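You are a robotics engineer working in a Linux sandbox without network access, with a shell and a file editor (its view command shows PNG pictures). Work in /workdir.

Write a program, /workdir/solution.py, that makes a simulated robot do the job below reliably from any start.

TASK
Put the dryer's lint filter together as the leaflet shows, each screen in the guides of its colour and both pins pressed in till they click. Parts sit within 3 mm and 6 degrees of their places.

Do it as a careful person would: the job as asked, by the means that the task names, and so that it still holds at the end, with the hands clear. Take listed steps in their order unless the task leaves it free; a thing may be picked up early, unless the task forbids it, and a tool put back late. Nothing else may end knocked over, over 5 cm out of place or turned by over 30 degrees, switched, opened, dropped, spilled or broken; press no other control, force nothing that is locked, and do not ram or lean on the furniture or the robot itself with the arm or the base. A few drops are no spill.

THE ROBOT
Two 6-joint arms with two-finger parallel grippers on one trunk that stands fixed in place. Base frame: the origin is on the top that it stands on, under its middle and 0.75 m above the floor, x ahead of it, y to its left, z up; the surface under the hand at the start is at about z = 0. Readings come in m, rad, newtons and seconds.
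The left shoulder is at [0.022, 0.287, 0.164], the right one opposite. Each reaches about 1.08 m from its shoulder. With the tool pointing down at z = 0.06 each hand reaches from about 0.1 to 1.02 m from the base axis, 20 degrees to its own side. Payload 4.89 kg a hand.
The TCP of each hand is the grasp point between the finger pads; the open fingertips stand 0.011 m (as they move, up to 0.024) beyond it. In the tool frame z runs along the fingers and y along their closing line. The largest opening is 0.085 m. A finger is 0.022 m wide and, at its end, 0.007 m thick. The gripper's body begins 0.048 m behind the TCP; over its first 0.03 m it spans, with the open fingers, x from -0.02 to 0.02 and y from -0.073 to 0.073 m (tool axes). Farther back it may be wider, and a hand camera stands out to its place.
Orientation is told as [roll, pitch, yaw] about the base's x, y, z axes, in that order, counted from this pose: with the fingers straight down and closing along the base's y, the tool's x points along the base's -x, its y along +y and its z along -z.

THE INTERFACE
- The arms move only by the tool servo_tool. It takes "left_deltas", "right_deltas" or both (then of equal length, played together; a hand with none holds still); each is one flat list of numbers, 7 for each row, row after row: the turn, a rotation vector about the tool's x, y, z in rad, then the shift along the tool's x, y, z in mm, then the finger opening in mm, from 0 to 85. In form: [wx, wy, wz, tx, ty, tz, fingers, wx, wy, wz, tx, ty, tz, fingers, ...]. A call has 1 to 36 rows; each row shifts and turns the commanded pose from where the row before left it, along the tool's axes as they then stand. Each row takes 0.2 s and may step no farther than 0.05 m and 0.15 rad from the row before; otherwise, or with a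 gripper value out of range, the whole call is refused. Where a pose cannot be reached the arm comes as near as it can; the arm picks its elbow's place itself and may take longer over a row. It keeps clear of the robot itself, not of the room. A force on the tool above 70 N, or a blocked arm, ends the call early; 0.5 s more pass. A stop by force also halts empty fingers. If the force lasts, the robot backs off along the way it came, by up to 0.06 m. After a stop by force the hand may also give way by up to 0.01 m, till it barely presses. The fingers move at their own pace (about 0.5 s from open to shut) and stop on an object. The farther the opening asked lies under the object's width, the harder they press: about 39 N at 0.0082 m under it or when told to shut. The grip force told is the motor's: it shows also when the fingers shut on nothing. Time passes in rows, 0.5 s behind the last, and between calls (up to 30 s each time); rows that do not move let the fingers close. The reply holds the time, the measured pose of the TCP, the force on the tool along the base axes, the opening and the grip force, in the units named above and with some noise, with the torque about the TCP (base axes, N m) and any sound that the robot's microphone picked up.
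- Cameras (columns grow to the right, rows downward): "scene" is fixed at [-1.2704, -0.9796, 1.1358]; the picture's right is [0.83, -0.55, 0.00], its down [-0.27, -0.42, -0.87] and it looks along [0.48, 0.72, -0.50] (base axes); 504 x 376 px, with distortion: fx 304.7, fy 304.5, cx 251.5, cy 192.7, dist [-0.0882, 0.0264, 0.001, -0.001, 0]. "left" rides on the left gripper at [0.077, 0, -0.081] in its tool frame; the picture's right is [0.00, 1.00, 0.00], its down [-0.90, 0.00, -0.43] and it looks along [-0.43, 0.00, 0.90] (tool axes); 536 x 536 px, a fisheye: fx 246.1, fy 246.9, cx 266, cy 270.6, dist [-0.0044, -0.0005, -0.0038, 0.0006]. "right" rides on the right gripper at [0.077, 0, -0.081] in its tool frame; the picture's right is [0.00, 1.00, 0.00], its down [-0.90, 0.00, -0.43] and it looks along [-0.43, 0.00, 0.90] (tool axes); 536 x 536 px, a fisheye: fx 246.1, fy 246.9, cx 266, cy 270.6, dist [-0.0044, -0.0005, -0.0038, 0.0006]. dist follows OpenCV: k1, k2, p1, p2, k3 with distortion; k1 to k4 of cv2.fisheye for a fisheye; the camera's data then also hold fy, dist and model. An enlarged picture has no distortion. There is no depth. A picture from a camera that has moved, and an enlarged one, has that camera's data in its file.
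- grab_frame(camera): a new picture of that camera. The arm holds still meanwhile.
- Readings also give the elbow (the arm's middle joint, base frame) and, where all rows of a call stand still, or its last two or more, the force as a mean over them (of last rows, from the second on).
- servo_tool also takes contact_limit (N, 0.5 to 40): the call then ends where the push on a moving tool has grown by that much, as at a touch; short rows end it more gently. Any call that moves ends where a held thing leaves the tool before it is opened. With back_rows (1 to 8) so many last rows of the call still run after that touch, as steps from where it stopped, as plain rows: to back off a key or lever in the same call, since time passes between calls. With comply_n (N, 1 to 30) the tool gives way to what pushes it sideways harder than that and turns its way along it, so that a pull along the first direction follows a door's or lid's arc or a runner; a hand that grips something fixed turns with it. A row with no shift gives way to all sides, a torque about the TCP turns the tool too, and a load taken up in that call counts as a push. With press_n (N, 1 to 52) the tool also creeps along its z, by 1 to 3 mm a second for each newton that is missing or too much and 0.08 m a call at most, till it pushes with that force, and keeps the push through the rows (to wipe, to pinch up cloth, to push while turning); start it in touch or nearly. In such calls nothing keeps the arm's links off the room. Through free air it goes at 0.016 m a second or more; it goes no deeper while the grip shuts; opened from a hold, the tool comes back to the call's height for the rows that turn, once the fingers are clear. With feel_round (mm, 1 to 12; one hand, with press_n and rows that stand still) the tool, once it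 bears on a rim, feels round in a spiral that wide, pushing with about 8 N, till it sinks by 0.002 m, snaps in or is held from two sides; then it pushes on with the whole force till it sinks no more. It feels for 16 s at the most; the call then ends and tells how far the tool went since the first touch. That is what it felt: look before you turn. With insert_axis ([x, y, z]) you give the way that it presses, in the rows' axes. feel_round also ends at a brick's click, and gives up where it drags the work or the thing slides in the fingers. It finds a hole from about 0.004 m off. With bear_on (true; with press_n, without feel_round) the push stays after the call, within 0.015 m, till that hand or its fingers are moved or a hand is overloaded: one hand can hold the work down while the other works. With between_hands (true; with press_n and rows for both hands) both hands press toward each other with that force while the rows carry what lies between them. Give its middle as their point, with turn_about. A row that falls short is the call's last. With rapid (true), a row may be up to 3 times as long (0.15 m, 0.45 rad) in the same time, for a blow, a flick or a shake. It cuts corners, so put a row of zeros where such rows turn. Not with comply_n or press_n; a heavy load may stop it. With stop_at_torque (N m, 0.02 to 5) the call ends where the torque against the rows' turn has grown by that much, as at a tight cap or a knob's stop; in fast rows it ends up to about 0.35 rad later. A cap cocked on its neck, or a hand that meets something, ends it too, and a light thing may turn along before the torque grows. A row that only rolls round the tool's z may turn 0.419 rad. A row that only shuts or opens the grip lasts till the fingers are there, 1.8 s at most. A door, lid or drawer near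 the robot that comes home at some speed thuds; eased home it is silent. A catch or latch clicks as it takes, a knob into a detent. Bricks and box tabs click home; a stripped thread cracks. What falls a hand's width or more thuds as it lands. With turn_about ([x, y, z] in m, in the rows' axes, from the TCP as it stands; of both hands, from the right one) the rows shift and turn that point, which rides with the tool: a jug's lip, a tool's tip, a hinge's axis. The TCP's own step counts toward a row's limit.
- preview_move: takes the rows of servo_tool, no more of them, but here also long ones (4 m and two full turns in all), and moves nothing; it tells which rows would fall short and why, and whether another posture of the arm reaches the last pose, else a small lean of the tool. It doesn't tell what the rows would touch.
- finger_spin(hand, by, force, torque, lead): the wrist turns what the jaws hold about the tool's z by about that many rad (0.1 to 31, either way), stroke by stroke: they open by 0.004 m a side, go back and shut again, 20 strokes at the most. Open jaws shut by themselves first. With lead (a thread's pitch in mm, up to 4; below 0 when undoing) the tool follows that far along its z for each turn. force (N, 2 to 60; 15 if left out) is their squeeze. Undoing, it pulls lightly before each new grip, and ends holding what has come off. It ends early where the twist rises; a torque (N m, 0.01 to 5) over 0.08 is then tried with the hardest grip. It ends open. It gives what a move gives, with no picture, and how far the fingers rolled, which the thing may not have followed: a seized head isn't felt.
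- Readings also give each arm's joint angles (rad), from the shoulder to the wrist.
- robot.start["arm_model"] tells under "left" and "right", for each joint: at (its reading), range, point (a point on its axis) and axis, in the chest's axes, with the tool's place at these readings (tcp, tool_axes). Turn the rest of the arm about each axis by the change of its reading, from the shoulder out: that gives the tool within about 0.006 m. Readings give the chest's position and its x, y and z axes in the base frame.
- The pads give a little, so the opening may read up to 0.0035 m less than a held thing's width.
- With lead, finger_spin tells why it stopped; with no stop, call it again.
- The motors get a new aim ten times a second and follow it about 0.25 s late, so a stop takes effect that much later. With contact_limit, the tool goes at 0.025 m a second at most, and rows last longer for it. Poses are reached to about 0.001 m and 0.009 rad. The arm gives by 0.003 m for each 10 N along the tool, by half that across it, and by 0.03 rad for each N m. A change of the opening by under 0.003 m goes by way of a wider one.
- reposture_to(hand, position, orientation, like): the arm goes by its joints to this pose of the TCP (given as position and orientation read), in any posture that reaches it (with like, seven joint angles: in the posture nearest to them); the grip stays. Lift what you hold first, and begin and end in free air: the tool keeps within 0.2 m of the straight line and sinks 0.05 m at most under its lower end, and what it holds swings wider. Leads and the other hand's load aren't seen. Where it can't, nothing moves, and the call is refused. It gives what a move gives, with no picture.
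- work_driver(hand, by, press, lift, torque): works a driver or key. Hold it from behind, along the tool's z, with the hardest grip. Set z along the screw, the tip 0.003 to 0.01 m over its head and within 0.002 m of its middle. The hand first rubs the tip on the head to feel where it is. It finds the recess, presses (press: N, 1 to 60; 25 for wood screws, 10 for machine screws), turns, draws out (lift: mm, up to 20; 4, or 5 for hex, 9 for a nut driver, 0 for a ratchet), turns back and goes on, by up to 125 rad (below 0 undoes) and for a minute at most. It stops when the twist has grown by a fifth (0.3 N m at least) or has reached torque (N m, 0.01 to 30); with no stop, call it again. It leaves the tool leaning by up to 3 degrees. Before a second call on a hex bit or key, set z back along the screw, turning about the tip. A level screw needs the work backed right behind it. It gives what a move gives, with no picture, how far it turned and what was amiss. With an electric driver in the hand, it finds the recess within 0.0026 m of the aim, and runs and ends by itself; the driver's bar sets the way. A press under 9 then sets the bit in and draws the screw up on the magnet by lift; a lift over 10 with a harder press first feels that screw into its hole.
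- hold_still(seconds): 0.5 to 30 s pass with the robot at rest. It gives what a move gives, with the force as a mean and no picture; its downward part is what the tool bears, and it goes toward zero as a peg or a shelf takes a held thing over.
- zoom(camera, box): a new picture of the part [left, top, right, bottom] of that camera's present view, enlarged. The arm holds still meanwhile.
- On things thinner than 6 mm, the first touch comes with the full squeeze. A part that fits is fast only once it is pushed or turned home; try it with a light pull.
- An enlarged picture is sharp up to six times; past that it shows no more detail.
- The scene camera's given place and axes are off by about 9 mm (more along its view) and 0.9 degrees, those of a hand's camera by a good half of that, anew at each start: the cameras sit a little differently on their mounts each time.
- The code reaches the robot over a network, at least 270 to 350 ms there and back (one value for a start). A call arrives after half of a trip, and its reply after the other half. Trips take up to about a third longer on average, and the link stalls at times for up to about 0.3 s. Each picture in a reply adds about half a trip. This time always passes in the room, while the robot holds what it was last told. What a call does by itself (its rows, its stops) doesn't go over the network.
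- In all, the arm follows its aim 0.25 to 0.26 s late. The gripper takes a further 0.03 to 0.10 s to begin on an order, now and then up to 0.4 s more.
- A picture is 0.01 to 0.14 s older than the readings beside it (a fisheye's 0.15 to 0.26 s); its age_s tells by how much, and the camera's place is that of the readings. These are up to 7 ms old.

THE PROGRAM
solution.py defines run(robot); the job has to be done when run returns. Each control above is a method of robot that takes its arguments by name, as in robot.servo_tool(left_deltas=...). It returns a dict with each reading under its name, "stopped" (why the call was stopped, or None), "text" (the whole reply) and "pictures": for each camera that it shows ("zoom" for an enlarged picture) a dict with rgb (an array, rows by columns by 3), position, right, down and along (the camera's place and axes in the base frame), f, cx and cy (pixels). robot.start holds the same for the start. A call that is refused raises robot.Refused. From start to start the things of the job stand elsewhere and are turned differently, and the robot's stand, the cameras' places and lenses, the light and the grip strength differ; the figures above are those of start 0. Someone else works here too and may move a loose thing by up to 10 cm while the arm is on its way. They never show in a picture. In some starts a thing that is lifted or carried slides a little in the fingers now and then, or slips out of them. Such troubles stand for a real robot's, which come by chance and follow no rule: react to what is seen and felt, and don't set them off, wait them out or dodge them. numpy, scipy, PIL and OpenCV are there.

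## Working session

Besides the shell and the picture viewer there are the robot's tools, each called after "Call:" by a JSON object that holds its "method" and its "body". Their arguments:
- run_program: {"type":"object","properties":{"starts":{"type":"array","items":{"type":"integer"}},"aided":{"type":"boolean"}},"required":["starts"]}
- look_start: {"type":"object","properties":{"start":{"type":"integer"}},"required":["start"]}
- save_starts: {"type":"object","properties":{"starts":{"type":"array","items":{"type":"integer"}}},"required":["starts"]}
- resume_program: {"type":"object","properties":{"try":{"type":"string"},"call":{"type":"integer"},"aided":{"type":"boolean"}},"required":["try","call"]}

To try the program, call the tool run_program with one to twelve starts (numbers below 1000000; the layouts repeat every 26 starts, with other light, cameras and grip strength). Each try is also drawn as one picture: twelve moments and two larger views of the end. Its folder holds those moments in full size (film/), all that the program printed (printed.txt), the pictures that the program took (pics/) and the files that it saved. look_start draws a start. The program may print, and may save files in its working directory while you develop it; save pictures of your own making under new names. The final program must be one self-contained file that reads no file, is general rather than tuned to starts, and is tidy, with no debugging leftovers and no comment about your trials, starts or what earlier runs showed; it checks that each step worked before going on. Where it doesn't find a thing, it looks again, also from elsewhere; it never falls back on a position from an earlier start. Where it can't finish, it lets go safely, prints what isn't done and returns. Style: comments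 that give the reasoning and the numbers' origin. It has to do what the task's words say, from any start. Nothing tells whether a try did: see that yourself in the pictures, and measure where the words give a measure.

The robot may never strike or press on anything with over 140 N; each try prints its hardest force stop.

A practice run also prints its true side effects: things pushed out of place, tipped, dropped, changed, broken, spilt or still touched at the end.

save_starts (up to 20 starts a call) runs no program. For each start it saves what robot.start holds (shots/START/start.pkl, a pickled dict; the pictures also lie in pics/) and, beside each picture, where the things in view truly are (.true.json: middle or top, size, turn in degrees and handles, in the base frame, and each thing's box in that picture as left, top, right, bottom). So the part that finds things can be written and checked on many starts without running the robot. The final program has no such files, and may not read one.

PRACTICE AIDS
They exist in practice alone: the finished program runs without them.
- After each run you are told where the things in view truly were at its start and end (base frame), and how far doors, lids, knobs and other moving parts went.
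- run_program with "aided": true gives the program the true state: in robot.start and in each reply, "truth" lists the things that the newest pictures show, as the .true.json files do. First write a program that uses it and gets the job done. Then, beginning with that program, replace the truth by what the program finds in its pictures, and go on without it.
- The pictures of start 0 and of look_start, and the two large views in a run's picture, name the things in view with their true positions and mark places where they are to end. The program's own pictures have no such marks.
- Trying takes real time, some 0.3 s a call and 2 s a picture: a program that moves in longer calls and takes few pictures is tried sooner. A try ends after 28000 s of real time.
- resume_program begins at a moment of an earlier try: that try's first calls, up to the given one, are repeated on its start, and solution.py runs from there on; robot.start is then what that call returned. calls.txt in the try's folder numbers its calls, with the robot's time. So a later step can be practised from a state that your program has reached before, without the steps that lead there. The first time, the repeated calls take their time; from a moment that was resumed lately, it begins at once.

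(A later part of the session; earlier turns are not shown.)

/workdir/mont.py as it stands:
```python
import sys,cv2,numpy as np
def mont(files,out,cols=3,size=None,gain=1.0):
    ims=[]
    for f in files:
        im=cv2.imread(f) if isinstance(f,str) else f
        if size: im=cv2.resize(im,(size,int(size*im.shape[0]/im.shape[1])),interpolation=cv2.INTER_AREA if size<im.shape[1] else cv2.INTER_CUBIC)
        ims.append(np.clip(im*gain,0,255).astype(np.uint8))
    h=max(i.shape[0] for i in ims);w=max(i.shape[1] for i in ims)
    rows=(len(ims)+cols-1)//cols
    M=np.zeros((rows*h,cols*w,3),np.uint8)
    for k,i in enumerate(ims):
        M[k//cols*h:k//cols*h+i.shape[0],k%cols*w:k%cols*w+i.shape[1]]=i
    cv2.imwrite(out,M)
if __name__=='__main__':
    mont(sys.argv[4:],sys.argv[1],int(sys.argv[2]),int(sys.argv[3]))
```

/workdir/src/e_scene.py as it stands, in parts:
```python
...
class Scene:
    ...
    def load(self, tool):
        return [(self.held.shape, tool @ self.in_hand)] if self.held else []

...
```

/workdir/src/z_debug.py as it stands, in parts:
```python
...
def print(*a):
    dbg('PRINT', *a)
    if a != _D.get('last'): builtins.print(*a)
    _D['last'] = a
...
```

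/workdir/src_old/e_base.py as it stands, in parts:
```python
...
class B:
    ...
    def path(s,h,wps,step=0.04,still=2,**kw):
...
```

View /workdir/start0/pics/000_scene.png

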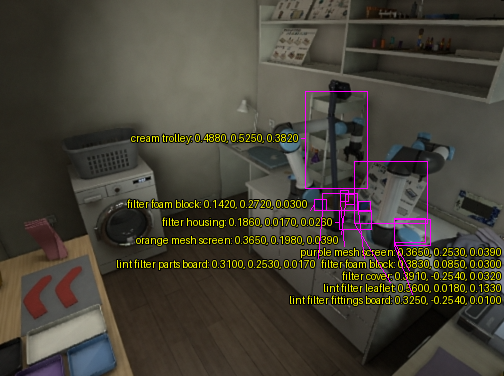

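View /workdir/start0/pics/000_right.png

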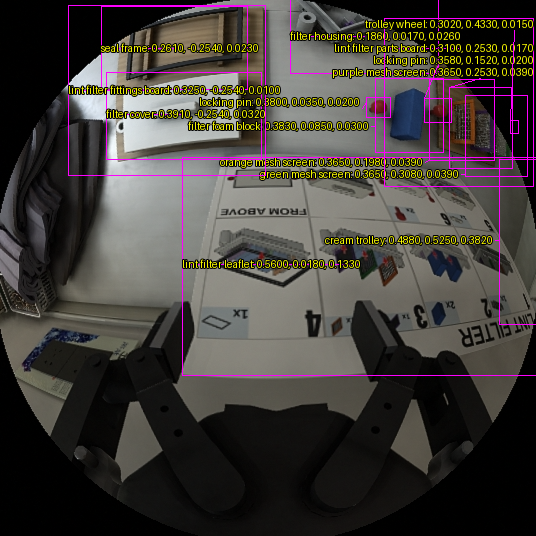

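```bash
cd /workdir; cat lay.txt | cut -c1-260; cat audit.py lib.py show.py lg.sh; ls runs; free -m; nproc; df -h . | tail -1
```

```text
== 0 L [0.3309, 0.2037, 0.3345] [0.0, -0.002, 0.0] R [0.5468, -0.1249, 0.2904] [0.002, 0.0, 0.0] [0.0001, -0.0, 0.164] [-1.2704 -0.9796  1.1358]
   cream trolley [0.488, 0.525, 0.382] [0.235, 0.376, 0.684] -90.0  [0.04, 0.724] 
   filter cover [0.391, -0.254, 0.032] [0.236, 0.098, 0.047] -90.0  [0.008, 0.055] 
   filter foam block [0.142, 0.272, 0.03] [0.024, 0.078, 0.06] 26.0  [0.0, 0.06] 
   filter foam block [0.383, 0.085, 0.03] [0.024, 0.078, 0.06] -99.0  [0.0, 0.06] 
   filter housing [0.186, 0.017, 0.026] [0.236, 0.108, 0.052] -55.0  [0.0, 0.052] 
   green mesh screen [0.365, 0.308, 0.039] [0.004, 0.078, 0.062] -90.0  [0.008, 0.07] 
   lint filter fittings board [0.325, -0.254, 0.01] [0.246, 0.25, 0.02] -90.0  [0.0, 0.02] 
   lint filter leaflet [0.56, 0.018, 0.133] [0.42, 0.193, 0.265] -90.0  [0.0, 0.265] 
   lint filter parts board [0.31, 0.253, 0.017] [0.17, 0.22, 0.034] -90.0  [0.0, 0.034] 
   locking pin [0.358, 0.152, 0.02] [0.021, 0.021, 0.04] 55.0  [0.0, 0.04] 
   locking pin [0.38, 0.035, 0.02] [0.021, 0.021, 0.04] -115.0  [0.0, 0.04] 
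   orange mesh screen [0.365, 0.198, 0.039] [0.004, 0.078, 0.062] -90.0  [0.008, 0.07] 
   purple mesh screen [0.365, 0.253, 0.039] [0.004, 0.078, 0.062] -90.0  [0.008, 0.07] 
   seal frame [0.261, -0.254, 0.023] [0.185, 0.105, 0.006] -90.0  [0.02, 0.026] 
   trolley castor [0.307, 0.433, 0.028] None None  None {'moves': 'turns', 'axis': [0.0, 0.0, 1.0], 'pivot': [0.311, 0.433, 0.0], 'now': 0.0, 'shut_open': [0.0, 360.0]}
   trolley wheel [0.302, 0.433, 0.015] None None  None {'moves': 'turns', 'axis': [0.0, -1.0, 0.0], 'pivot': [0.302, 0.433, 0.015], 'now': 0.0, 'shut_open': [0.0, 360.0]}
== 1 L [0.2701, 0.279, 0.3509] [0.0, 0.0, 0.0] R [0.4744, -0.0156, 0.2819] [0.0, 0.0, 0.0] [-0.0001, 0.0001, 0.1639] [-0.4204 -0.4952  1.4126]
   cream trolley [0.488, 0.525, 0.382] [0.235, 0.376, 0.684] -90.0  [0.04, 0.724] 
   filter cover [0.38, -0.246, 0.032] [0.236, 0.098, 0.047] -91.0  [0.008, 0.055] 
   filter foam block [0.077, 0.161, 0.03] [0.024, 0.078, 0.06] 37.0  [0.0, 0.06] 
   filter foam block [0.182, 0.058, 0.03] [0.024, 0.078, 0.06] -162.0  [0.0, 0.06] 
   filter housing [0.319, 0.026, 0.026] [0.236, 0.108, 0.052] -112.0  [0.0, 0.052] 
   green mesh screen [0.388, 0.312, 0.039] [0.004, 0.078, 0.062] -90.0  [0.008, 0.07] 
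   lint filter fittings board [0.314, -0.245, 0.01] [0.246, 0.25, 0.02] -91.0  [0.0, 0.02] 
   lint filter leaflet [0.56, 0.018, 0.133] [0.42, 0.193, 0.265] -90.0  [0.0, 0.265] 
   lint filter parts board [0.332, 0.258, 0.017] [0.17, 0.22, 0.034] -90.0  [0.0, 0.034] 
   locking pin [0.181, 0.312, 0.02] [0.021, 0.021, 0.04] -141.0  [0.0, 0.04] 
   locking pin [0.277, 0.189, 0.028] [0.021, 0.021, 0.04] 37.0  [0.008, 0.048] 
   orange mesh screen [0.387, 0.202, 0.039] [0.004, 0.078, 0.062] -90.0  [0.008, 0.07] 
   purple mesh screen [0.387, 0.257, 0.039] [0.004, 0.078, 0.062] -90.0  [0.008, 0.07] 
   seal frame [0.25, -0.245, 0.023] [0.185, 0.105, 0.006] -91.0  [0.02, 0.026] 
   trolley castor [0.307, 0.433, 0.028] None None  None {'moves': 'turns', 'axis': [0.0, 0.0, 1.0], 'pivot': [0.311, 0.433, 0.0], 'now': 0.0, 'shut_open': [0.0, 360.0]}
   trolley wheel [0.302, 0.433, 0.015] None None  None {'moves': 'turns', 'axis': [0.0, -1.0, 0.0], 'pivot': [0.302, 0.433, 0.015], 'now': 0.0, 'shut_open': [0.0, 360.0]}
== 2 L [0.3448, 0.179, 0.3562] [0.0, 0.0, 0.0] R [0.5487, -0.118, 0.3117] [0.0, 0.0, 0.0] [-0.0, 0.0001, 0.1639] [-1.3692 -0.2446  1.3149]
   cream trolley [0.488, 0.525, 0.382] [0.235, 0.376, 0.684] -90.0  [0.04, 0.724] 
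   filter cover [0.376, -0.269, 0.032] [0.236, 0.098, 0.047] -95.0  [0.008, 0.055] 
   filter foam block [0.089, 0.278, 0.03] [0.024, 0.078, 0.06] -84.0  [0.0, 0.06] 
   filter foam block [0.226, 0.121, 0.03] [0.024, 0.078, 0.06] 40.0  [0.0, 0.06] 
   filter housing [0.227, -0.019, 0.026] [0.236, 0.108, 0.052] 167.0  [0.0, 0.052] 
   green mesh screen [0.365, 0.308, 0.039] [0.004, 0.078, 0.062] -90.0  [0.008, 0.07] 
   lint filter fittings board [0.31, -0.264, 0.01] [0.246, 0.25, 0.02] -95.0  [0.0, 0.02] 
   lint filter leaflet [0.561, 0.007, 0.133] [0.42, 0.193, 0.265] -90.0  [0.0, 0.265] 
   lint filter parts board [0.31, 0.253, 0.017] [0.17, 0.22, 0.034] -90.0  [0.0, 0.034] 
   locking pin [0.16, 0.215, 0.02] [0.021, 0.021, 0.04] -16.0  [0.0, 0.04] 
   locking pin [0.351, 0.126, 0.02] [0.021, 0.021, 0.04] 26.0  [0.0, 0.04] 
   orange mesh screen [0.365, 0.198, 0.039] [0.004, 0.078, 0.062] -90.0  [0.008, 0.07] 
   purple mesh screen [0.365, 0.253, 0.039] [0.004, 0.078, 0.062] -90.0  [0.008, 0.07] 
   seal frame [0.247, -0.259, 0.023] [0.185, 0.105, 0.006] -95.0  [0.02, 0.026] 
   trolley castor [0.307, 0.433, 0.028] None None  None {'moves': 'turns', 'axis': [0.0, 0.0, 1.0], 'pivot': [0.311, 0.433, 0.0], 'now': 0.0, 'shut_open': [0.0, 360.0]}
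   trolley wheel [0.302, 0.433, 0.015] None None  None {'moves': 'turns', 'axis': [0.0, -1.0, 0.0], 'pivot': [0.302, 0.433, 0.015], 'now': 0.0, 'shut_open': [0.0, 360.0]}
== 3 L [0.4735, 0.7078, 0.2719] [0.0, 0.0, 0.0] R [0.5463, -0.1287, 0.357] [0.0, 0.0, 0.0] [-0.0001, -0.0001, 0.164] [-1.1478 -0.9621  1.2985]
   cream trolley [0.488, 0.475, 0.382] [0.235, 0.376, 0.684] -90.0  [0.04, 0.724] 
   filter cover [0.375, -0.288, 0.032] [0.236, 0.098, 0.047] -87.0  [0.008, 0.055] 
   filter foam block [0.155, 0.288, 0.012] [0.024, 0.078, 0.06] 131.0 90 [0.0, 0.024] 
   filter foam block [0.502, 0.253, 0.03] [0.024, 0.078, 0.06] 72.0  [0.0, 0.06] 
   filter housing [0.225, -0.029, 0.026] [0.236, 0.108, 0.052] -14.0  [0.0, 0.052] 
   green mesh screen [0.365, 0.258, 0.039] [0.004, 0.078, 0.062] -90.0  [0.008, 0.07] 
   iron plug [0.738, 0.84, 0.18] [0.036, 0.04, 0.043] -90.0 90 [0.16, 0.2] 
   lint filter leaflet [0.56, -0.032, 0.133] [0.42, 0.193, 0.265] -90.0  [0.0, 0.265] 
   lint roller [0.34, 0.67, 0.026] [0.217, 0.051, 0.051] -6.0  [0.0, 0.051] {'handles': [[0.284, 0.676, 0.026]]}
   locking pin [0.154, 0.119, 0.02] [0.021, 0.021, 0.04] 107.0  [0.0, 0.04] 
   locking pin [0.425, -0.009, 0.02] [0.021, 0.021, 0.04] 26.0  [0.0, 0.04] 
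   orange mesh screen [0.365, 0.148, 0.039] [0.004, 0.078, 0.062] -90.0  [0.008, 0.07] 
   purple mesh screen [0.365, 0.203, 0.039] [0.004, 0.078, 0.062] -90.0  [0.008, 0.07] 
   seal frame [0.245, -0.295, 0.023] [0.185, 0.105, 0.006] -87.0  [0.02, 0.026] 
   small spray bottle [0.58, 0.74, 0.112] [0.099, 0.052, 0.225] -70.0  [0.0, 0.225] 
   small spray bottle trigger [0.57, 0.769, 0.18] None None  None {'handles': [[0.567, 0.775, 0.175]], 'moves': 'turns', 'axis': [-0.94, -0.34, 0.0], 'pivot': [0.571, 0.765, 0.203], 'now': -0.0, 'shut_open': [0.0, 20.0]}
== 4 L [0.3224, 0.2169, 0.3595] [0.0, 0.0, 0.0] R [0.6122, -0.1685, 0.3149] [0.0, 0.0, 0.0] [0.0001, -0.0001, 0.1641] [-0.7084 -0.8028  1.0753]
   cream trolley [0.488, 0.525, 0.382] [0.235, 0.376, 0.684] -90.0  [0.04, 0.724] 
   filter cover [0.379, -0.251, 0.032] [0.236, 0.098, 0.047] -89.0  [0.008, 0.055] 
   filter foam block [0.05, 0.15, 0.03] [0.024, 0.078, 0.06] 156.0  [0.0, 0.06] 
   filter foam block [0.319, 0.148, 0.03] [0.024, 0.078, 0.06] 82.0  [0.0, 0.06] 
   filter housing [0.272, -0.004, 0.026] [0.236, 0.108, 0.052] -7.0  [0.0, 0.052] 
   green mesh screen [0.365, 0.308, 0.039] [0.004, 0.078, 0.062] -90.0  [0.008, 0.07] 
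   lint filter fittings board [0.313, -0.252, 0.01] [0.246, 0.25, 0.02] -89.0  [0.0, 0.02] 
   lint filter leaflet [0.56, 0.018, 0.133] [0.42, 0.193, 0.265] -90.0  [0.0, 0.265] 
   lint filter parts board [0.31, 0.253, 0.017] [0.17, 0.22, 0.034] -90.0  [0.0, 0.034] 
   locking pin [0.21, 0.153, 0.02] [0.021, 0.021, 0.04] -156.0  [0.0, 0.04] 
   locking pin [0.398, 0.121, 0.02] [0.021, 0.021, 0.04] -172.0  [0.0, 0.04] 
   orange mesh screen [0.365, 0.198, 0.039] [0.004, 0.078, 0.062] -90.0  [0.008, 0.07] 
   purple mesh screen [0.365, 0.253, 0.039] [0.004, 0.078, 0.062] -90.0  [0.008, 0.07] 
   seal frame [0.249, -0.253, 0.023] [0.185, 0.105, 0.006] -89.0  [0.02, 0.026] 
   trolley castor [0.307, 0.433, 0.028] None None  None {'moves': 'turns', 'axis': [0.0, 0.0, 1.0], 'pivot': [0.311, 0.433, 0.0], 'now': 0.0, 'shut_open': [0.0, 360.0]}
   trolley wheel [0.302, 0.433, 0.015] None None  None {'moves': 'turns', 'axis': [0.0, -1.0, 0.0], 'pivot': [0.302, 0.433, 0.015], 'now': 0.0, 'shut_open': [0.0, 360.0]}
== 5 L [0.2858, 0.263, 0.3587] [0.0, 0.0, 0.0] R [0.5587, -0.0523, 0.3272] [0.0, 0.0, 0.0] [0.0002, 0.0001, 0.164] [-1.4767 -0.5121  1.539 ]
   cream trolley [0.488, 0.525, 0.382] [0.235, 0.376, 0.684] -90.0  [0.04, 0.724] 
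   filter cover [0.381, -0.272, 0.032] [0.236, 0.098, 0.047] -89.0  [0.008, 0.055] 
   filter foam block [0.025, 0.188, 0.03] [0.024, 0.078, 0.06] -2.0  [0.0, 0.06] 
   filter foam block [0.265, 0.321, 0.038] [0.024, 0.078, 0.06] -91.0  [0.008, 0.068] 
   filter housing [0.22, 0.013, 0.026] [0.236, 0.108, 0.052] 49.0  [0.0, 0.052] 
   green mesh screen [0.38, 0.309, 0.039] [0.004, 0.078, 0.062] -91.0  [0.008, 0.07] 
   lint filter leaflet [0.563, 0.011, 0.133] [0.42, 0.193, 0.265] -88.0  [0.0, 0.265] 
   lint filter parts board [0.324, 0.255, 0.017] [0.17, 0.22, 0.034] -91.0  [0.0, 0.034] 
   locking pin [0.223, 0.273, 0.03] [0.021, 0.021, 0.04] -39.0 4 [0.009, 0.05] 
   locking pin [0.362, 0.344, 0.02] [0.021, 0.021, 0.04] -159.0  [0.0, 0.04] 
   orange mesh screen [0.378, 0.199, 0.039] [0.004, 0.078, 0.062] -91.0  [0.008, 0.07] 
   purple mesh screen [0.379, 0.254, 0.039] [0.004, 0.078, 0.062] -91.0  [0.008, 0.07] 
   seal frame [0.251, -0.273, 0.023] [0.185, 0.105, 0.006] -89.0  [0.02, 0.026] 
   trolley castor [0.307, 0.433, 0.028] None None  None {'moves': 'turns', 'axis': [0.0, 0.0, 1.0], 'pivot': [0.311, 0.433, 0.0], 'now': 0.0, 'shut_open': [0.0, 360.0]}
   trolley wheel [0.302, 0.433, 0.015] None None  None {'moves': 'turns', 'axis': [0.0, -1.0, 0.0], 'pivot': [0.302, 0.433, 0.015], 'now': 0.0, 'shut_open': [0.0, 360.0]}
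== 6 L [0.3, 0.247, 0.27] [0.0, 0.0, 0.0] R [0.5607, -0.0217, 0.338] [0.0, 0.0, 0.0] [0.0001, -0.0002, 0.164] [-0.0555 -0.9656  0.7614]
   cream trolley [0.488, 0.525, 0.382] [0.235, 0.376, 0.684] -90.0  [0.04, 0.724] 
   filter cover [0.391, -0.254, 0.032] [0.236, 0.098, 0.047] -90.0  [0.008, 0.055] 
   filter foam block [0.161, 0.175, 0.016] [0.024, 0.078, 0.06] 34.0 98 [0.0, 0.032] 
   filter foam block [0.284, 0.335, 0.038] [0.024, 0.078, 0.06] -20.0  [0.008, 0.068] 
   filter housing [0.29, 0.018, 0.026] [0.236, 0.108, 0.052] -90.0  [0.0, 0.052] 
   green mesh screen [0.365, 0.308, 0.039] [0.004, 0.078, 0.062] -90.0  [0.008, 0.07] 
   lint filter leaflet [0.56, 0.018, 0.133] [0.42, 0.193, 0.265] -90.0  [0.0, 0.265] 
   lint filter parts board [0.31, 0.253, 0.017] [0.17, 0.22, 0.034] -90.0  [0.0, 0.034] 
   locking pin [0.205, -0.071, 0.02] [0.021, 0.021, 0.04] 72.0  [0.0, 0.04] 
   locking pin [0.326, 0.17, 0.028] [0.021, 0.021, 0.04] -77.0  [0.008, 0.048] 
   orange mesh screen [0.365, 0.198, 0.039] [0.004, 0.078, 0.062] -90.0  [0.008, 0.07] 
   purple mesh screen [0.365, 0.253, 0.039] [0.004, 0.078, 0.062] -90.0  [0.008, 0.07] 
   seal frame [0.261, -0.254, 0.023] [0.185, 0.105, 0.006] -90.0  [0.02, 0.026] 
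   toy panda [0.69, 0.285, 0.05] [0.042, 0.036, 0.064] -90.0  [0.018, 0.082] 
   trolley castor [0.307, 0.433, 0.028] None None  None {'moves': 'turns', 'axis': [0.0, 0.0, 1.0], 'pivot': [0.311, 0.433, 0.0], 'now': 0.0, 'shut_open': [0.0, 360.0]}
   trolley wheel [0.302, 0.433, 0.015] None None  None {'moves': 'turns', 'axis': [0.0, -1.0, 0.0], 'pivot': [0.302, 0.433, 0.015], 'now': 0.0, 'shut_open': [0.0, 360.0]}
== 7 L [0.296, 0.2514, 0.3246] [0.0, 0.0, 0.0] R [0.5511, -0.1053, 0.265] [0.002, 0.0, 0.0] [-0.0001, 0.0001, 0.1639] [-0.2664 -0.4318  1.5406]
   cream trolley [0.488, 0.475, 0.382] [0.235, 0.376, 0.684] -90.0  [0.04, 0.724] 
   filter cover [0.391, -0.304, 0.032] [0.236, 0.098, 0.047] -90.0  [0.008, 0.055] 
   filter foam block [0.169, 0.292, 0.034] [0.024, 0.078, 0.06] 57.0 7 [0.0, 0.069] 
   filter foam block [0.202, 0.194, 0.038] [0.024, 0.078, 0.06] 38.0  [0.008, 0.068] 
   filter housing [0.22, -0.055, 0.026] [0.236, 0.108, 0.052] 161.0  [0.0, 0.052] 
   green mesh screen [0.365, 0.258, 0.039] [0.004, 0.078, 0.062] -90.0  [0.008, 0.07] 
   lint filter fittings board [0.325, -0.304, 0.01] [0.246, 0.25, 0.02] -90.0  [0.0, 0.02] 
   lint filter leaflet [0.56, -0.032, 0.133] [0.42, 0.193, 0.265] -90.0  [0.0, 0.265] 
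   lint filter parts board [0.31, 0.203, 0.017] [0.17, 0.22, 0.034] -90.0  [0.0, 0.034] 
   locking pin [0.185, 0.105, 0.02] [0.021, 0.021, 0.04] 154.0  [0.0, 0.04] 
   locking pin [0.446, 0.239, 0.02] [0.021, 0.021, 0.04] -82.0  [0.0, 0.04] 
   orange mesh screen [0.365, 0.148, 0.039] [0.004, 0.078, 0.062] -90.0  [0.008, 0.07] 
   purple mesh screen [0.365, 0.203, 0.039] [0.004, 0.078, 0.062] -90.0  [0.008, 0.07] 
   seal frame [0.261, -0.304, 0.023] [0.185, 0.105, 0.006] -90.0  [0.02, 0.026] 
   trolley castor [0.307, 0.383, 0.028] None None  None {'moves': 'turns', 'axis': [0.0, 0.0, 1.0], 'pivot': [0.311, 0.383, 0.0], 'now': 0.0, 'shut_open': [0.0, 360.0]}
   trolley wheel [0.302, 0.383, 0.015] None None  None {'moves': 'turns', 'axis': [0.0, -1.0, 0.0], 'pivot': [0.302, 0.383, 0.015], 'now': 0.0, 'shut_open': [0.0, 360.0]}
== 8 L [0.3499, 0.1683, 0.2863] [0.0, 0.0, 0.0] R [0.4632, -0.1046, 0.3618] [0.0, 0.0, 0.0] [-0.0001, 0.0, 0.1641] [-1.081  -0.3126  1.426 ]
   cream trolley [0.488, 0.525, 0.382] [0.235, 0.376, 0.684] -90.0  [0.04, 0.724] 
   filter cover [0.388, -0.268, 0.032] [0.236, 0.098, 0.047] -89.0  [0.008, 0.055] 
   filter foam block [0.206, 0.226, 0.038] [0.024, 0.078, 0.06] -83.0  [0.008, 0.068] 
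   filter foam block [0.388, 0.132, 0.03] [0.024, 0.078, 0.06] 111.0  [0.0, 0.06] 
   filter housing [0.183, 0.017, 0.026] [0.236, 0.108, 0.052] 115.0  [0.0, 0.052] 
   green mesh screen [0.368, 0.326, 0.039] [0.004, 0.078, 0.062] -94.0  [0.008, 0.07] 
   lint filter fittings board [0.322, -0.27, 0.01] [0.246, 0.25, 0.02] -89.0  [0.0, 0.02] 
   lint filter leaflet [0.56, 0.018, 0.133] [0.42, 0.193, 0.265] -90.0  [0.0, 0.265] 
   lint filter parts board [0.309, 0.275, 0.017] [0.17, 0.22, 0.034] -94.0  [0.0, 0.034] 
   locking pin [0.14, 0.283, 0.02] [0.021, 0.021, 0.04] 14.0  [0.0, 0.04] 
   locking pin [0.401, -0.006, 0.02] [0.021, 0.021, 0.04] -95.0  [0.0, 0.04] 
   orange mesh screen [0.361, 0.216, 0.039] [0.004, 0.078, 0.062] -94.0  [0.008, 0.07] 
   purple mesh screen [0.364, 0.271, 0.039] [0.004, 0.078, 0.062] -94.0  [0.008, 0.07] 
   seal frame [0.258, -0.271, 0.023] [0.185, 0.105, 0.006] -89.0  [0.02, 0.026] 
   trolley castor [0.307, 0.433, 0.028] None None  None {'moves': 'turns', 'axis': [0.0, 0.0, 1.0], 'pivot': [0.311, 0.433, 0.0], 'now': 0.0, 'shut_open': [0.0, 360.0]}
   trolley wheel [0.302, 0.433, 0.015] None None  None {'moves': 'turns', 'axis': [0.0, -1.0, 0.0], 'pivot': [0.302, 0.433, 0.015], 'now': 0.0, 'shut_open': [0.0, 360.0]}
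== 9 L [0.4738, 0.7076, 0.2719] [0.0, 0.0, 0.0] R [0.5422, -0.1446, 0.289] [0.002, 0.0, 0.0] [-0.0001, 0.0002, 0.164] [-1.5906 -1.1133  1.5442]
< truncated lines 154-398 >
...int filter leaflet [0.56, 0.018, 0.133] [0.42, 0.193, 0.265] -90.0  [0.0, 0.265] 
   lint filter parts board [0.33, 0.275, 0.017] [0.17, 0.22, 0.034] -94.0  [0.0, 0.034] 
   locking pin [0.168, 0.08, 0.02] [0.021, 0.021, 0.04] -105.0  [0.0, 0.04] 
   locking pin [0.285, 0.238, 0.028] [0.021, 0.021, 0.04] -97.0  [0.008, 0.048] 
   orange mesh screen [0.381, 0.216, 0.039] [0.004, 0.078, 0.062] -94.0  [0.008, 0.07] 
   purple mesh screen [0.385, 0.271, 0.039] [0.004, 0.078, 0.062] -94.0  [0.008, 0.07] 
   seal frame [0.246, -0.265, 0.023] [0.185, 0.105, 0.006] -86.0  [0.02, 0.026] 
   trolley castor [0.307, 0.433, 0.028] None None  None {'moves': 'turns', 'axis': [0.0, 0.0, 1.0], 'pivot': [0.311, 0.433, 0.0], 'now': 0.0, 'shut_open': [0.0, 360.0]}
   trolley wheel [0.302, 0.433, 0.015] None None  None {'moves': 'turns', 'axis': [0.0, -1.0, 0.0], 'pivot': [0.302, 0.433, 0.015], 'now': 0.0, 'shut_open': [0.0, 360.0]}
== 24 L [0.6177, 0.4855, 0.2722] [0.0, 0.0, 0.0] R [0.6534, -0.282, 0.2718] [0.0, 0.0, 0.0] [0.0, -0.0001, 0.1641] [-0.9627 -1.2827  1.4767]
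   filter cover [0.391, -0.654, 0.032] [0.236, 0.098, 0.047] -90.0  [0.008, 0.055] 
   filter foam block [0.026, -0.256, 0.03] [0.024, 0.078, 0.06] -166.0  [0.0, 0.06] 
   filter foam block [0.09, -0.077, 0.03] [0.024, 0.078, 0.06] -49.0  [0.0, 0.06] 
   filter housing [0.278, -0.376, 0.026] [0.236, 0.108, 0.052] -49.0  [0.0, 0.052] 
   green mesh screen [0.365, -0.092, 0.039] [0.004, 0.078, 0.062] -90.0  [0.008, 0.07] 
   iron cord [0.696, 0.539, 0.036] None None  None {'corners': [[0.728, 0.492, 0.144], [0.625, 0.611, 0.055], [0.617, 0.591, 0.026], [0.719, 0.477, 0.037]], 'top_z': 0.15}
   iron heat dial [0.625, 0.735, 0.084] None None  None {'handles': [[0.625, 0.735, 0.085]], 'moves': 'turns', 'axis': [0.0, 0.0, -1.0], 'pivot': [0.625, 0.735, 0.079], 'now': 0.0, 'shut_open': [0.0, 270.0]}
   iron plug [0.738, 0.49, 0.18] [0.036, 0.04, 0.043] -90.0 90 [0.16, 0.2] 
   lint filter leaflet [0.56, -0.382, 0.133] [0.42, 0.193, 0.265] -90.0  [0.0, 0.265] 
   locking pin [0.449, -0.061, 0.02] [0.021, 0.021, 0.04] 67.0  [0.0, 0.04] 
   orange mesh screen [0.365, -0.202, 0.039] [0.004, 0.078, 0.062] -90.0  [0.008, 0.07] 
   pen pot [0.67, 0.31, 0.049] [0.08, 0.08, 0.098] -90.0  [0.0, 0.098] 
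   purple mesh screen [0.365, -0.147, 0.039] [0.004, 0.078, 0.062] -90.0  [0.008, 0.07] 
   seal frame [0.261, -0.654, 0.023] [0.185, 0.105, 0.006] -90.0  [0.02, 0.026] 
   small spray bottle [0.58, 0.39, 0.112] [0.099, 0.052, 0.225] -70.0  [0.0, 0.225] 
   small spray bottle trigger [0.57, 0.419, 0.18] None None  None {'handles': [[0.567, 0.425, 0.175]], 'moves': 'turns', 'axis': [-0.94, -0.34, 0.0], 'pivot': [0.571, 0.415, 0.203], 'now': -0.0, 'shut_open': [0.0, 20.0]}
== 25 L [0.3413, 0.3301, 0.2634] [0.0, 0.0, 0.0] R [0.5538, -0.0896, 0.3586] [0.0, 0.0, 0.0] [-0.0, 0.0001, 0.164] [-1.3751 -0.3009  1.2456]
   cream trolley [0.488, 0.525, 0.382] [0.235, 0.376, 0.684] -90.0  [0.04, 0.724] 
   filter cover [0.386, -0.253, 0.032] [0.236, 0.098, 0.047] -89.0  [0.008, 0.055] 
   filter foam block [0.04, 0.247, 0.03] [0.024, 0.078, 0.06] 97.0  [0.0, 0.06] 
   filter foam block [0.257, 0.22, 0.038] [0.024, 0.078, 0.06] -98.0  [0.008, 0.068] 
   filter housing [0.274, 0.016, 0.026] [0.236, 0.108, 0.052] -98.0  [0.0, 0.052] 
   green mesh screen [0.387, 0.313, 0.039] [0.004, 0.078, 0.062] -98.0  [0.008, 0.07] 
   lint filter leaflet [0.56, 0.018, 0.133] [0.42, 0.193, 0.265] -90.0  [0.0, 0.265] 
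   lint filter parts board [0.325, 0.267, 0.017] [0.17, 0.22, 0.034] -98.0  [0.0, 0.034] 
   locking pin [0.134, 0.156, 0.02] [0.021, 0.021, 0.04] -45.0  [0.0, 0.04] 
   locking pin [0.147, 0.06, 0.02] [0.021, 0.021, 0.04] -99.0  [0.0, 0.04] 
   orange mesh screen [0.371, 0.205, 0.039] [0.004, 0.078, 0.062] -98.0  [0.008, 0.07] 
   purple mesh screen [0.379, 0.259, 0.039] [0.004, 0.078, 0.062] -98.0  [0.008, 0.07] 
   seal frame [0.256, -0.255, 0.023] [0.185, 0.105, 0.006] -89.0  [0.02, 0.026] 
   trolley castor [0.307, 0.433, 0.028] None None  None {'moves': 'turns', 'axis': [0.0, 0.0, 1.0], 'pivot': [0.311, 0.433, 0.0], 'now': 0.0, 'shut_open': [0.0, 360.0]}
   trolley castor [0.307, 0.617, 0.028] None None  None {'moves': 'turns', 'axis': [0.0, 0.0, 1.0], 'pivot': [0.311, 0.617, 0.0], 'now': 0.0, 'shut_open': [0.0, 360.0]}
   trolley wheel [0.302, 0.433, 0.015] None None  None {'moves': 'turns', 'axis': [0.0, -1.0, 0.0], 'pivot': [0.302, 0.433, 0.015], 'now': 0.0, 'shut_open': [0.0, 360.0]}
import sys,pickle,re,ast
for f in ('a_geom','b_parts','d_arm'): exec(open(f'/workdir/src/{f}.py').read())
lay={};k=None
for l in open('/workdir/lay.txt'):
    if l.startswith('=='): k=int(l.split()[1]); lay[k]={}
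    else:
        m=re.match(r'\s+(.*?) (\[.*?\]) (\[.*?\]) (\S+)',l)
        if m: lay[k][m[1]]=(ast.literal_eval(m[2]),ast.literal_eval(m[3]),float(m[4]))
def obstacles(k):
    L=lay[k]; out={}
    c,s,y=L['lint filter leaflet']; F=pose([c[0],c[1],0],turn(EZ*np.radians(y+90)))
    out['leaflet']=(Shape().box((0,6),(-210,210),(0,305),edges=None),F@pose([-.0965,0,0],turn(EY*np.radians(30))))
    c,s,y=L.get('cream trolley',([0.488,0.125,0.382],0,-90))
    out['trolley']=(Shape().box((-188,188),(-118,118),(0,724),edges=None),pose([c[0],c[1],0],turn(EZ*np.radians(y+90))))
    out['trunk']=(Shape().post(0,(0,500),50),np.eye(4))
    return out
class R: pass
for run in sys.argv[1:]:
    path,start=pickle.load(open(f'/workdir/{run}/path.pkl','rb')); r=R(); r.start=start; arm=Arm(r,'right')
    obs=obstacles(int(run.strip('/').split('start')[1])%26); worst={}
    for t,side,poses,op,held in path:
        if side!='right' or t<12: continue
        for a,b in zip(poses,poses[1:]):
            g=gap(a,b); n=int(max(np.linalg.norm(g[:3])/.02,np.linalg.norm(g[3:])/.15))+1
            for s in np.arange(1,n+1)/n:
                T=nudged(a,g*s); P={'hand':np.vstack([carry(T,BULK),carry(T,gripper(round(op,2)).corners)])}
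                so=arm.solve(T)
                if so: P['wrist']=(so[1][:,None]+JOINT).reshape(-1,3)
                if held: P['load']=carry(T@held[1],{'cover':COVER,'blue':FOAM,'black':SEAL,'red':PIN}.get(held[0],FOAM).edges[:,:3])
                for on,(sh,F) in obs.items():
                    for pn,p in P.items():
                        d=sh.distance(carry(inv(F),p)).min()
                        if d<worst.get(on,(9,))[0]: worst[on]=(d,pn,t,np.round(T[:3,3],2))
    print(run[5:],' | '.join(f'{k} {v[0]*1e3:.0f} {v[1]} t{v[2]:.0f} {v[3]}' for k,v in worst.items()))
import pickle,glob
for f in ('a_geom','b_parts','c_view'): exec(open(f'/workdir/src/{f}.py').read())
np.set_printoptions(precision=4,suppress=True,linewidth=200)
from mont import mont
def load(f,mount=np.eye(4)):
    r=pickle.load(open(f,'rb')); v=View(list(r['pictures'].values())[0],mount,r['read']['right_opening']); v.r=r; return v
def draw(v,items,scale=1.5,others=(),reach=0.8e-3):
    im=cv2.resize((255*(v.rgb[...,::-1]/255)**.7).astype('u1'),None,fx=scale,fy=scale,interpolation=cv2.INTER_CUBIC)
    for sh,T in items:
        m=match_edges(v,sh,T,reach,others)
        if not len(m[0]): continue
        ag=edge_equations(m,T[:3,3],reach)[2]
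        for p,a in zip((v.project(m[0])+.5)*scale-.5,ag): cv2.circle(im,tuple(int(x*16) for x in p),20,(0,255,0) if a else (0,0,255),-1,cv2.LINE_AA,4)
    return im
def bundle(groups,build,dims,free,mount=np.eye(4),reaches=(2,1.5,1,.8,.8,.6),fitmount=True,planar=True,verbose=True):
    """groups: list of [views,pose]; fits poses, mount and the named dims"""
    dims=dict(dims)
    for reach in np.array(reaches)*MM:
        sh=build(**dims); alt=[build(**{**dims,k:dims[k]+1e-4}) for k in free]
        n=6+6*len(groups)+len(free); A=[];b=[];ags=[]
        from scipy.spatial import cKDTree
        tree=cKDTree(sh.edges[:,:3])
        for gi,(views,T) in enumerate(groups):
            for v in views:
                if fitmount: v.mount=mount
                m=match_edges(v,sh,T,reach)
                if not len(m[0]): continue
                rows,side,ag=edge_equations(m,T[:3,3],reach); J=np.zeros((len(side),n))
                J[:,6+6*gi:12+6*gi]=rows
                rc,_,_=edge_equations(m,v.eye,reach); Rt=v.told[:3,:3]
                J[:,:3]=-rc[:,:3]@Rt; J[:,3:6]=-rc[:,3:]@Rt
                idx=tree.query(carry(inv(T),m[0]))[1]
                for k,a in enumerate(alt):
                    if len(a.edges)!=len(sh.edges): continue
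                    J[:,6+6*len(groups)+k]=np.sum(rows[:,:3]*((a.edges[idx,:3]-sh.edges[idx,:3])/1e-4@T[:3,:3].T),1)
                A.append(J);b.append(side);ags.append(ag.mean())
        P=np.ones(n)*1.; pb=np.zeros(n)
        if not fitmount: P[:6]=1e9
        if planar:
            for gi in range(len(groups)): P[6+6*gi+(2 if planar==1 else 3):6+6*gi+5]=1e9
        x=np.linalg.lstsq(np.vstack(A+[np.diag(P)]),np.concatenate(b+[pb]),rcond=1e-14)[0]
        mount=nudged(mount,x[:6])
        for gi,g in enumerate(groups): g[1]=nudged(g[1],x[6+6*gi:12+6*gi])
        for k,name in enumerate(free): dims[name]+=x[6+6*len(groups)+k]
    if fitmount:
        for g in groups:
            for v in g[0]: v.mount=mount
    if verbose: print('agree',np.round(ags,2),'rms',np.sqrt(np.mean(np.concatenate(b)**2)),'mount',gap(np.eye(4),mount),{k:round(float(dims[k]),2) for k in free})
    return mount,dims
import inspect,time
from scipy.spatial import cKDTree
def defaults(f): return {k:p.default for k,p in inspect.signature(f).parameters.items() if k!='colour'}
def multi(groups,models,mounts,free,reaches,tilt=False,verbose=True,fitmount=True):
    """groups: dicts start,model,views,pose(None: tool). models: name->(build,dims). free: list of (model,dim)"""
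    S=list(mounts)
    for reach in np.array(reaches)*MM:
        sh={m:b(**d) for m,(b,d) in models.items()}
        alt=[models[m][0](**{**models[m][1],k:models[m][1][k]+1e-4}) for m,k in free]
        o1=6*len(S);o2=o1+6*len(groups);n=o2+len(free);N=np.zeros((n,n));B=np.zeros(n);res=[]
        for gi,g in enumerate(groups):
            s=sh[g['model']];tree=cKDTree(s.edges[:,:3]);si=S.index(g['start']);g['ag']=[]
            for v in g['views']:
                v.mount=mounts[g['start']];T=v.tool if g['pose'] is None else g['pose']
                r=reach if g['pose'] is not None else min(reach,1e-3)
                m=match_edges(v,s,T,r)
                if not len(m[0]): continue
                rows,side,ag=edge_equations(m,T[:3,3],r);J=np.zeros((len(side),n))
                if g['pose'] is not None: J[:,o1+6*gi:o1+6*gi+6]=rows
                rc=edge_equations(m,v.eye,r)[0];Rt=v.told[:3,:3]
                J[:,6*si:6*si+3]=-rc[:,:3]@Rt;J[:,6*si+3:6*si+6]=-rc[:,3:]@Rt
                idx=tree.query(carry(inv(T),m[0]))[1]
                for k,a in enumerate(alt):
                    if free[k][0]!=g['model'] or len(a.edges)!=len(s.edges): continue
                    J[:,o2+k]=np.sum(rows[:,:3]*((a.edges[idx,:3]-s.edges[idx,:3])/1e-4@T[:3,:3].T),1)
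                N+=J.T@J;B+=J.T@side;g['ag'].append(round(ag.mean(),2));res.append(side)
        P=np.ones(n);P[o2:]=4
        if not fitmount: P[:o1]=1e18
        for gi,g in enumerate(groups):
            if not g.get('free'): P[o1+6*gi+2:o1+6*gi+5]=1e18
        x=np.linalg.solve(N+np.diag(P),B)
        for si,s in enumerate(S): mounts[s]=nudged(mounts[s],x[6*si:6*si+6])
        for gi,g in enumerate(groups):
            if g['pose'] is not None: g['pose']=nudged(g['pose'],x[o1+6*gi:o1+6*gi+6])
        for k,(m,d) in enumerate(free): models[m][1][d]+=x[o2+k]
    for g in groups:
        for v in g['views']: v.mount=mounts[g['start']]
    if verbose:
        print('rms',np.sqrt(np.mean(np.concatenate(res)**2)))
        for g in groups: print(g['start'],g['model'],np.array(g['ag']),gap(np.eye(4),mounts[g['start']] if g['pose'] is None else g['pose']))
        for m in models: print(m,', '.join(f'{k}={models[m][1][k]:.2f}' for mm,k in free if mm==m))
SH={'closed':CLOSED,'housing':HOUSING,'cover':COVER,'blue':FOAM,'black':SEAL,'red':PIN,**{c:screen_shape(c) for c in('orange','green','purple')}}
def views(run):
    out=[]
    for d in pickle.load(open(glob.glob(f'/workdir/runs/{run}/views.pkl')[0],'rb')):
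        out.append(d)
    return out
def V(d):
    v=View({**d['picture'],'rgb':cv2.imdecode(d['picture']['rgb'],1)},d['mount'],d['op']);v.d=d;return v
def show(run,ids,scale=1.0,cols=3,plain=False):
    D=views(run);ims=[]
    for i in ids:
        v=V(D[i]);im=cv2.resize((255*(v.rgb[...,::-1]/255)**.7).astype('u1'),None,fx=scale,fy=scale,interpolation=cv2.INTER_CUBIC)
        for n,(T,q,oth,_) in ({} if plain else v.d['fits']).items():
            m=match_edges(v,SH[n],T,.8e-3,[(SH[a],b) for a,b in oth])
            if not len(m[0]): continue
            for p,a in zip((v.project(m[0])+.5)*scale-.5,edge_equations(m,T[:3,3],.8e-3)[2]): cv2.circle(im,tuple(int(x*16) for x in p),16,(0,255,0) if a else (0,0,255),-1,cv2.LINE_AA,4)
        cv2.putText(im,str(i),(4,20),0,.7,(0,255,255),2);ims.append(im)
    mont(ims,'/workdir/v/a.png',cols)
import sys
from lib import *
a=sys.argv[1:];plain='-p' in a;a=[x for x in a if x!='-p']
# usage: run:1,2,3 run2:4 ... [scale] [cols]
specs=[x for x in a if ':' in x];rest=[x for x in a if ':' not in x]
scale=float(rest[0]) if rest else 1.0;ims=[]
for sp in specs:
    run,ids=sp.split(':');D=views(run)
    for i in map(int,ids.split(',')):
        v=V(D[i]);im=cv2.resize((255*(v.rgb[...,::-1]/255)**.7).astype('u1'),None,fx=scale,fy=scale,interpolation=cv2.INTER_CUBIC)
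        for n,(T,q,oth,_) in ({} if plain else v.d['fits']).items():
            m=match_edges(v,SH[n],T,.8e-3,[(SH[a],b) for a,b in oth])
            if not len(m[0]): continue
            for p,a in zip((v.project(m[0])+.5)*scale-.5,edge_equations(m,T[:3,3],.8e-3)[2]): cv2.circle(im,tuple(int(x*16) for x in p),16,(0,255,0) if a else (0,255,255),-1,cv2.LINE_AA,4)
        cv2.putText(im,run[4:]+':'+str(i),(4,20),0,.6,(0,255,255),2);ims.append(im)
mont(ims,'/workdir/v/a.png',int(rest[1]) if len(rest)>1 else min(3,len(ims)))
#!/bin/bash
sed 's/reply stopped in row/stop row/; s/(right hand): the force on the tool changed.*the tool got//' /workdir/runs/$1/log.txt | grep -Ev "${2:-zzzz}" | cut -c1-${3:-220}
003_start0
004_start6
005_start18
006_start12
006_start15
006_start19
006_start21
006_start24
006_start3
008_start0
008_start12
008_start19
008_start24
008_start3
008_start38
009_start0
009_start1
010_start0
010_start1
011_start0
011_start1
011_start2
011_start4
012_start22
012_start24
012_start3
012_start6
013_start15
013_start19
013_start22
013_start24
013_start3
013_start38
013_start6
013_start7
014_start10
014_start11
014_start13
014_start14
014_start15
014_start17
014_start21
014_start24
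014_start38
014_start5
014_start8
014_start9
               total        used        free      shared  buff/cache   available
Mem:            3984         321        3228          13         660        3662
Swap:              0           0           0
2
/dev/vda        252G  3.1G   79G   4% /
```

```bash
cd /workdir; grep -h PRINT runs/01[1-4]_*/log.txt | sed 's/.*PRINT//' | sort | uniq -c; grep -l "where it was" runs/01[1-4]_*/log.txt; ./lg.sh 014_start10 'follow|hold|lowered|reply' 250 | head -40; cat t20.py; python3 - <<'E'
import pickle
p,s=pickle.load(open('/workdir/runs/014_start10/path.pkl','rb'))
print(s.keys()); print(s['arm_model']['right'])
E
```

```text
     10  no way to take the orange screen; looking again
     17  no way to take the pin; looking again
      1  not fitted: foam block, orange screen, green screen, purple screen, seal frame, cover, pin, pin
      1  not fitted: orange screen, green screen, purple screen, seal frame, cover, pin, pin
      3  not fitted: pin
      1  not fitted: pin, pin
      1  something is in the way at the foam block; looking again
      1  something is in the way at the pin; looking again
      1  the cover slipped out of the fingers; looking again
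     12  the filter is together
      1  the fingers missed the pin; looking again
      2  the foam block isn't where it was; looking again
      8  the foam block wasn't found; looking again
      1  the hand can't get there; looking again
      1  the orange screen isn't in the housing; looking again
      7  the pin can't be brought to its place; looking again
      1  the pin isn't in the housing; looking again
      1  the pin isn't where it was; looking again
runs/014_start10/log.txt
runs/014_start21/log.txt
runs/014_start24/log.txt
 17.6 v2 c9 find_housing <263.8 0.9 -2.2|-0.3 -0.5 38.2> 0.933
 30.2 v6 c17 mount <0.9 6.7 -2.2|0.3 0.1 -0.0> ((<262.7 2.4 -0.0|-0.0 -0.0 38.4> 0.945) (<262.5 -0.2 -0.0|-0.0 0.0 38.4> 0.946))
 47.7 v9 c26 survey foam block ((<125.3 154.3 37.9|93.2 -3.0 -100.1> 0.635))
 47.7 v9 c26 survey orange screen ((<377.6 177.9 39.2|-2.0 1.8 90.8> 0.797))
 47.7 v9 c26 survey green screen ((<374.2 288.8 39.0|-1.2 -1.0 92.7> 0.649))
 47.7 v9 c26 survey purple screen ((<376.4 235.3 39.2|-1.3 -2.4 91.7> 0.611) (<376.4 235.3 39.2|-1.4 -2.4 91.7> 0.611))
 47.7 v9 c26 survey seal frame ((<259.4 -254.7 22.9|0.1 -0.2 90.0> 0.852) (<259.5 -215.3 21.5|-0.1 -0.5 90.1> 0.598))
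 47.7 v9 c26 survey cover ((<388.9 -254.7 8.3|-0.5 0.1 90.2> 0.886))
 47.7 v9 c26 survey pin ((<464.4 257.4 19.7|-1.5 -0.1 128.3> 0.996) (<433.9 30.3 20.5|-0.3 -0.3 61.1> 0.983))
 72.2 v12 c35 survey foam block ((<604.1 61.4 152.0|-65.6 56.4 -169.8> 0.702) (<607.3 60.4 149.6|-63.1 56.9 -167.0> 0.697) (<126.8 150.3 36.4|88.3 5.1 -96.8> 0.68))
 72.2 v12 c36 plan 3.18 0.024 <152.9 146.2 47.7|169.2 -61.3 -177.4> 6
 83.1 v14 c42 inspect foam block <119.1 154.5 31.1|-0.1 0.3 -98.4> 0.999 1
 83.1 v14 c43 plan 0.909 0.024 <125.3 153.6 59.6|180.0 -15.0 171.6> 21
 91.1 v16 c49 inspect foam block <118.8 155.1 30.2|179.8 -0.2 81.8> 0.999 1
 91.1 v16 c50 plan 0.786 0.024 <125.0 154.2 58.6|180.0 -15.0 171.8> 21
109.4 v16 c56 gripped 0.024 [0.50 -0.28 1.17 6.45 -2.72 5.79]
147.8 v22 c78 seated foam block [0.31 0.74 1.19 7.22 -7.56 -4.38] 1 (1 0.952 0.738 0.672 0.516 0.493 0.477 0.406)
147.8 v22 c79 plan 3.96 0.024 <586.1 44.8 165.7|-121.9 11.2 -62.4> 24
163.2 v24 c86 inspect foam block <620.7 181.2 47.3|175.4 19.8 -94.5> 0.0719 0
163.2 v24 c86 PRINT the foam block isn't where it was; looking again
180.6 v27 c96 survey foam block ((<146.2 228.2 26.9|-179.5 1.5 126.2> 0.996))
180.6 v27 c96 survey orange screen ((<378.4 179.0 38.6|-0.5 0.9 91.7> 0.721))
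180.6 v27 c96 survey green screen ((<374.6 292.0 36.1|-1.1 -2.4 92.1> 0.709))
180.6 v27 c96 survey purple screen ((<376.3 235.2 38.8|-0.0 1.1 -87.8> 0.619))
180.6 v27 c96 survey seal frame ((<259.7 -256.0 21.5|0.8 0.3 89.8> 0.876) (<259.7 -256.0 21.4|0.8 0.3 89.8> 0.873) (<259.7 -214.4 22.8|1.2 -0.7 90.0> 0.583) (<259.6 -293.0 23.5|1.0 1.0 89.8> 0.54) (<259.9 -217.5 21.5|3.8 3.6 90.1> 0.524))
180.6 v27 c96 survey cover ((<389.6 -256.1 7.0|-0.7 0.7 90.0> 0.972) (<250.7 -242.5 51.7|-1.0 -0.2 88.8> 0.596) (<249.1 -264.0 49.8|2.1 -0.3 90.0> 0.575) (<362.8 -242.3 51.3|3.4 1.0 90.3> 0.563))
180.6 v27 c96 survey pin ((<435.4 30.4 17.3|1.2 -1.2 -46.1> 0.996) (<469.0 259.8 27.8|-45.7 16.8 147.6> 0.837))
180.6 v27 c97 plan 0.185 0.024 <146.2 228.2 56.1|-180.0 -0.0 -143.8> 55
210.4 v29 c103 inspect foam block <147.4 227.9 29.8|0.0 0.1 -54.5> 1 1
210.4 v29 c104 plan 0.00129 0.024 <147.4 227.9 59.1|180.0 0.0 -144.5> 55
223.6 v29 c110 gripped 0.0241 [0.53 -0.44 0.61 2.91 4.53 -2.44]
248.3 v33 c124   stop row 18  <287.5 18.3 66.8|179.7 0.0 -51.7> [1.00 -0.20 0.60] [0.02 0.02 0.01]
257.3 v35 c132 seated foam block [0.66 0.31 0.52 -4.33 6.85 7.77] 1 (1 0.979 0.692 0.466 0.556 0.532 0.508 0.517)
257.3 v35 c133 plan 0.952 0.004 <378.4 179.0 77.2|180.0 -0.0 1.7> 40
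266.6 v37 c139 inspect orange screen <382.1 179.2 39.3|0.1 -0.2 -88.0> 0.79 0.862
266.6 v37 c140 plan 0.814 0.004 <382.1 179.2 77.9|180.0 -0.0 2.0> 40
278.2 v37 c146 gripped 0.004 [-0.85 -0.83 0.31 -4.00 -0.14 1.42]
302.6 v41 c160   stop row 18  <218.0 -38.3 77.3|179.4 -0.3 -51.6> [-0.40 0.30 1.00] [0.01 0.02 0.00]
311.2 v43 c168 seated orange screen [-0.57 0.70 -4.94 6.06 -6.97 -1.00] 0.755 (0.603 0.755 0.706 0.6 0.561 0.473 0.5 0.441)
321.1 v43 c172   stop row 9  <219.5 -38.0 92.9|179.9 0.4 -51.2> [0.30 -0.30 0.10] [0.00 0.01 0.01]
from lib import *
import re,ast,os
def dbg(*a): print(gap(pose(c*np.array([1,1,0])-.0965*EX,LEAFLET_LEAN),a[1])[[0,1,5]]*[1e3,1e3,57.3],yaw+90,round(a[2],3),end=' ')
lay=re.findall(r'leaflet (\[.*?\]) \[.*?\] (\S+)',open('lay.txt').read())
import lib; lib.dbg=dbg
for run in sorted(glob.glob('runs/01[134]_*/views.pkl')):
    run=run.split('/')[1]; D=views(run); c,yaw=lay[int(run.split('start')[1])%26]; c=np.array(ast.literal_eval(c)); yaw=float(yaw)
    ids=[i for i,d in enumerate(D) if d['picture'].get('model')=='fisheye' and i>6][:3]
    vs=[V(D[i]) for i in ids]; t=time.time(); print(run,end=' ')
    H=[d['fits']['housing'][0] for d in D[:ids[0]] if 'housing' in d['fits']][-1]
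    find_leaflet(vs,H[:3,3]); print(round(time.time()-t,1),end=' ');t=time.time()
    v=View(V(D[0]).picture,np.eye(4)); print((rough_mount(v)[:3,3]-D[0]['mount'][:3,3])*1e3,round(time.time()-t,1))
dict_keys(['stopped', 'text', 'time_s', 'left_position', 'left_orientation', 'left_wrist_force', 'left_moment', 'left_opening', 'left_grip_force', 'left_joint angles', 'left_elbow', 'right_position', 'right_orientation', 'right_wrist_force', 'right_moment', 'right_opening', 'right_grip_force', 'right_joint angles', 'right_elbow', 'chest position', 'chest axes', 'arm_model'])
{'at': [0.07679, 0.25901, 0.0, 1.47306, 1.73206, 1.5708, 0.07714], 'range': [[-2.96706, 2.96706], [-1.65806, 1.95477], [0.0, 0.0], [0.03491, 2.86234], [-1.15192, 4.76475], [-2.96706, 2.96706], [-3.05433, 3.05433]], 'point': [[0.06, -0.42, 0.0], [0.0494, -0.2824, 0.0], [0.0494, -0.2824, 0.0], [0.168, -0.4047, 0.4109], [0.5537, -0.3749, 0.3479], [0.544, -0.2483, 0.3479], [0.6437, -0.2406, 0.2479]], 'axis': [[0.0, 0.0, 1.0], [-0.0768, 0.997, 0.0], [0.0, 0.0, 0.0], [-0.0768, 0.997, 0.0], [0.0768, -0.997, 0.0], [-0.997, -0.0768, 0.0], [0.0, 0.0, -1.0]], 'slides': [False, False, False, False, False, False, False], 'tcp': [0.6437, -0.2406, 0.1059], 'tool_axes': [[-1.0, 0.0002, 0.0], [0.0002, 1.0, 0.0], [0.0, 0.0, -1.0]]}
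```

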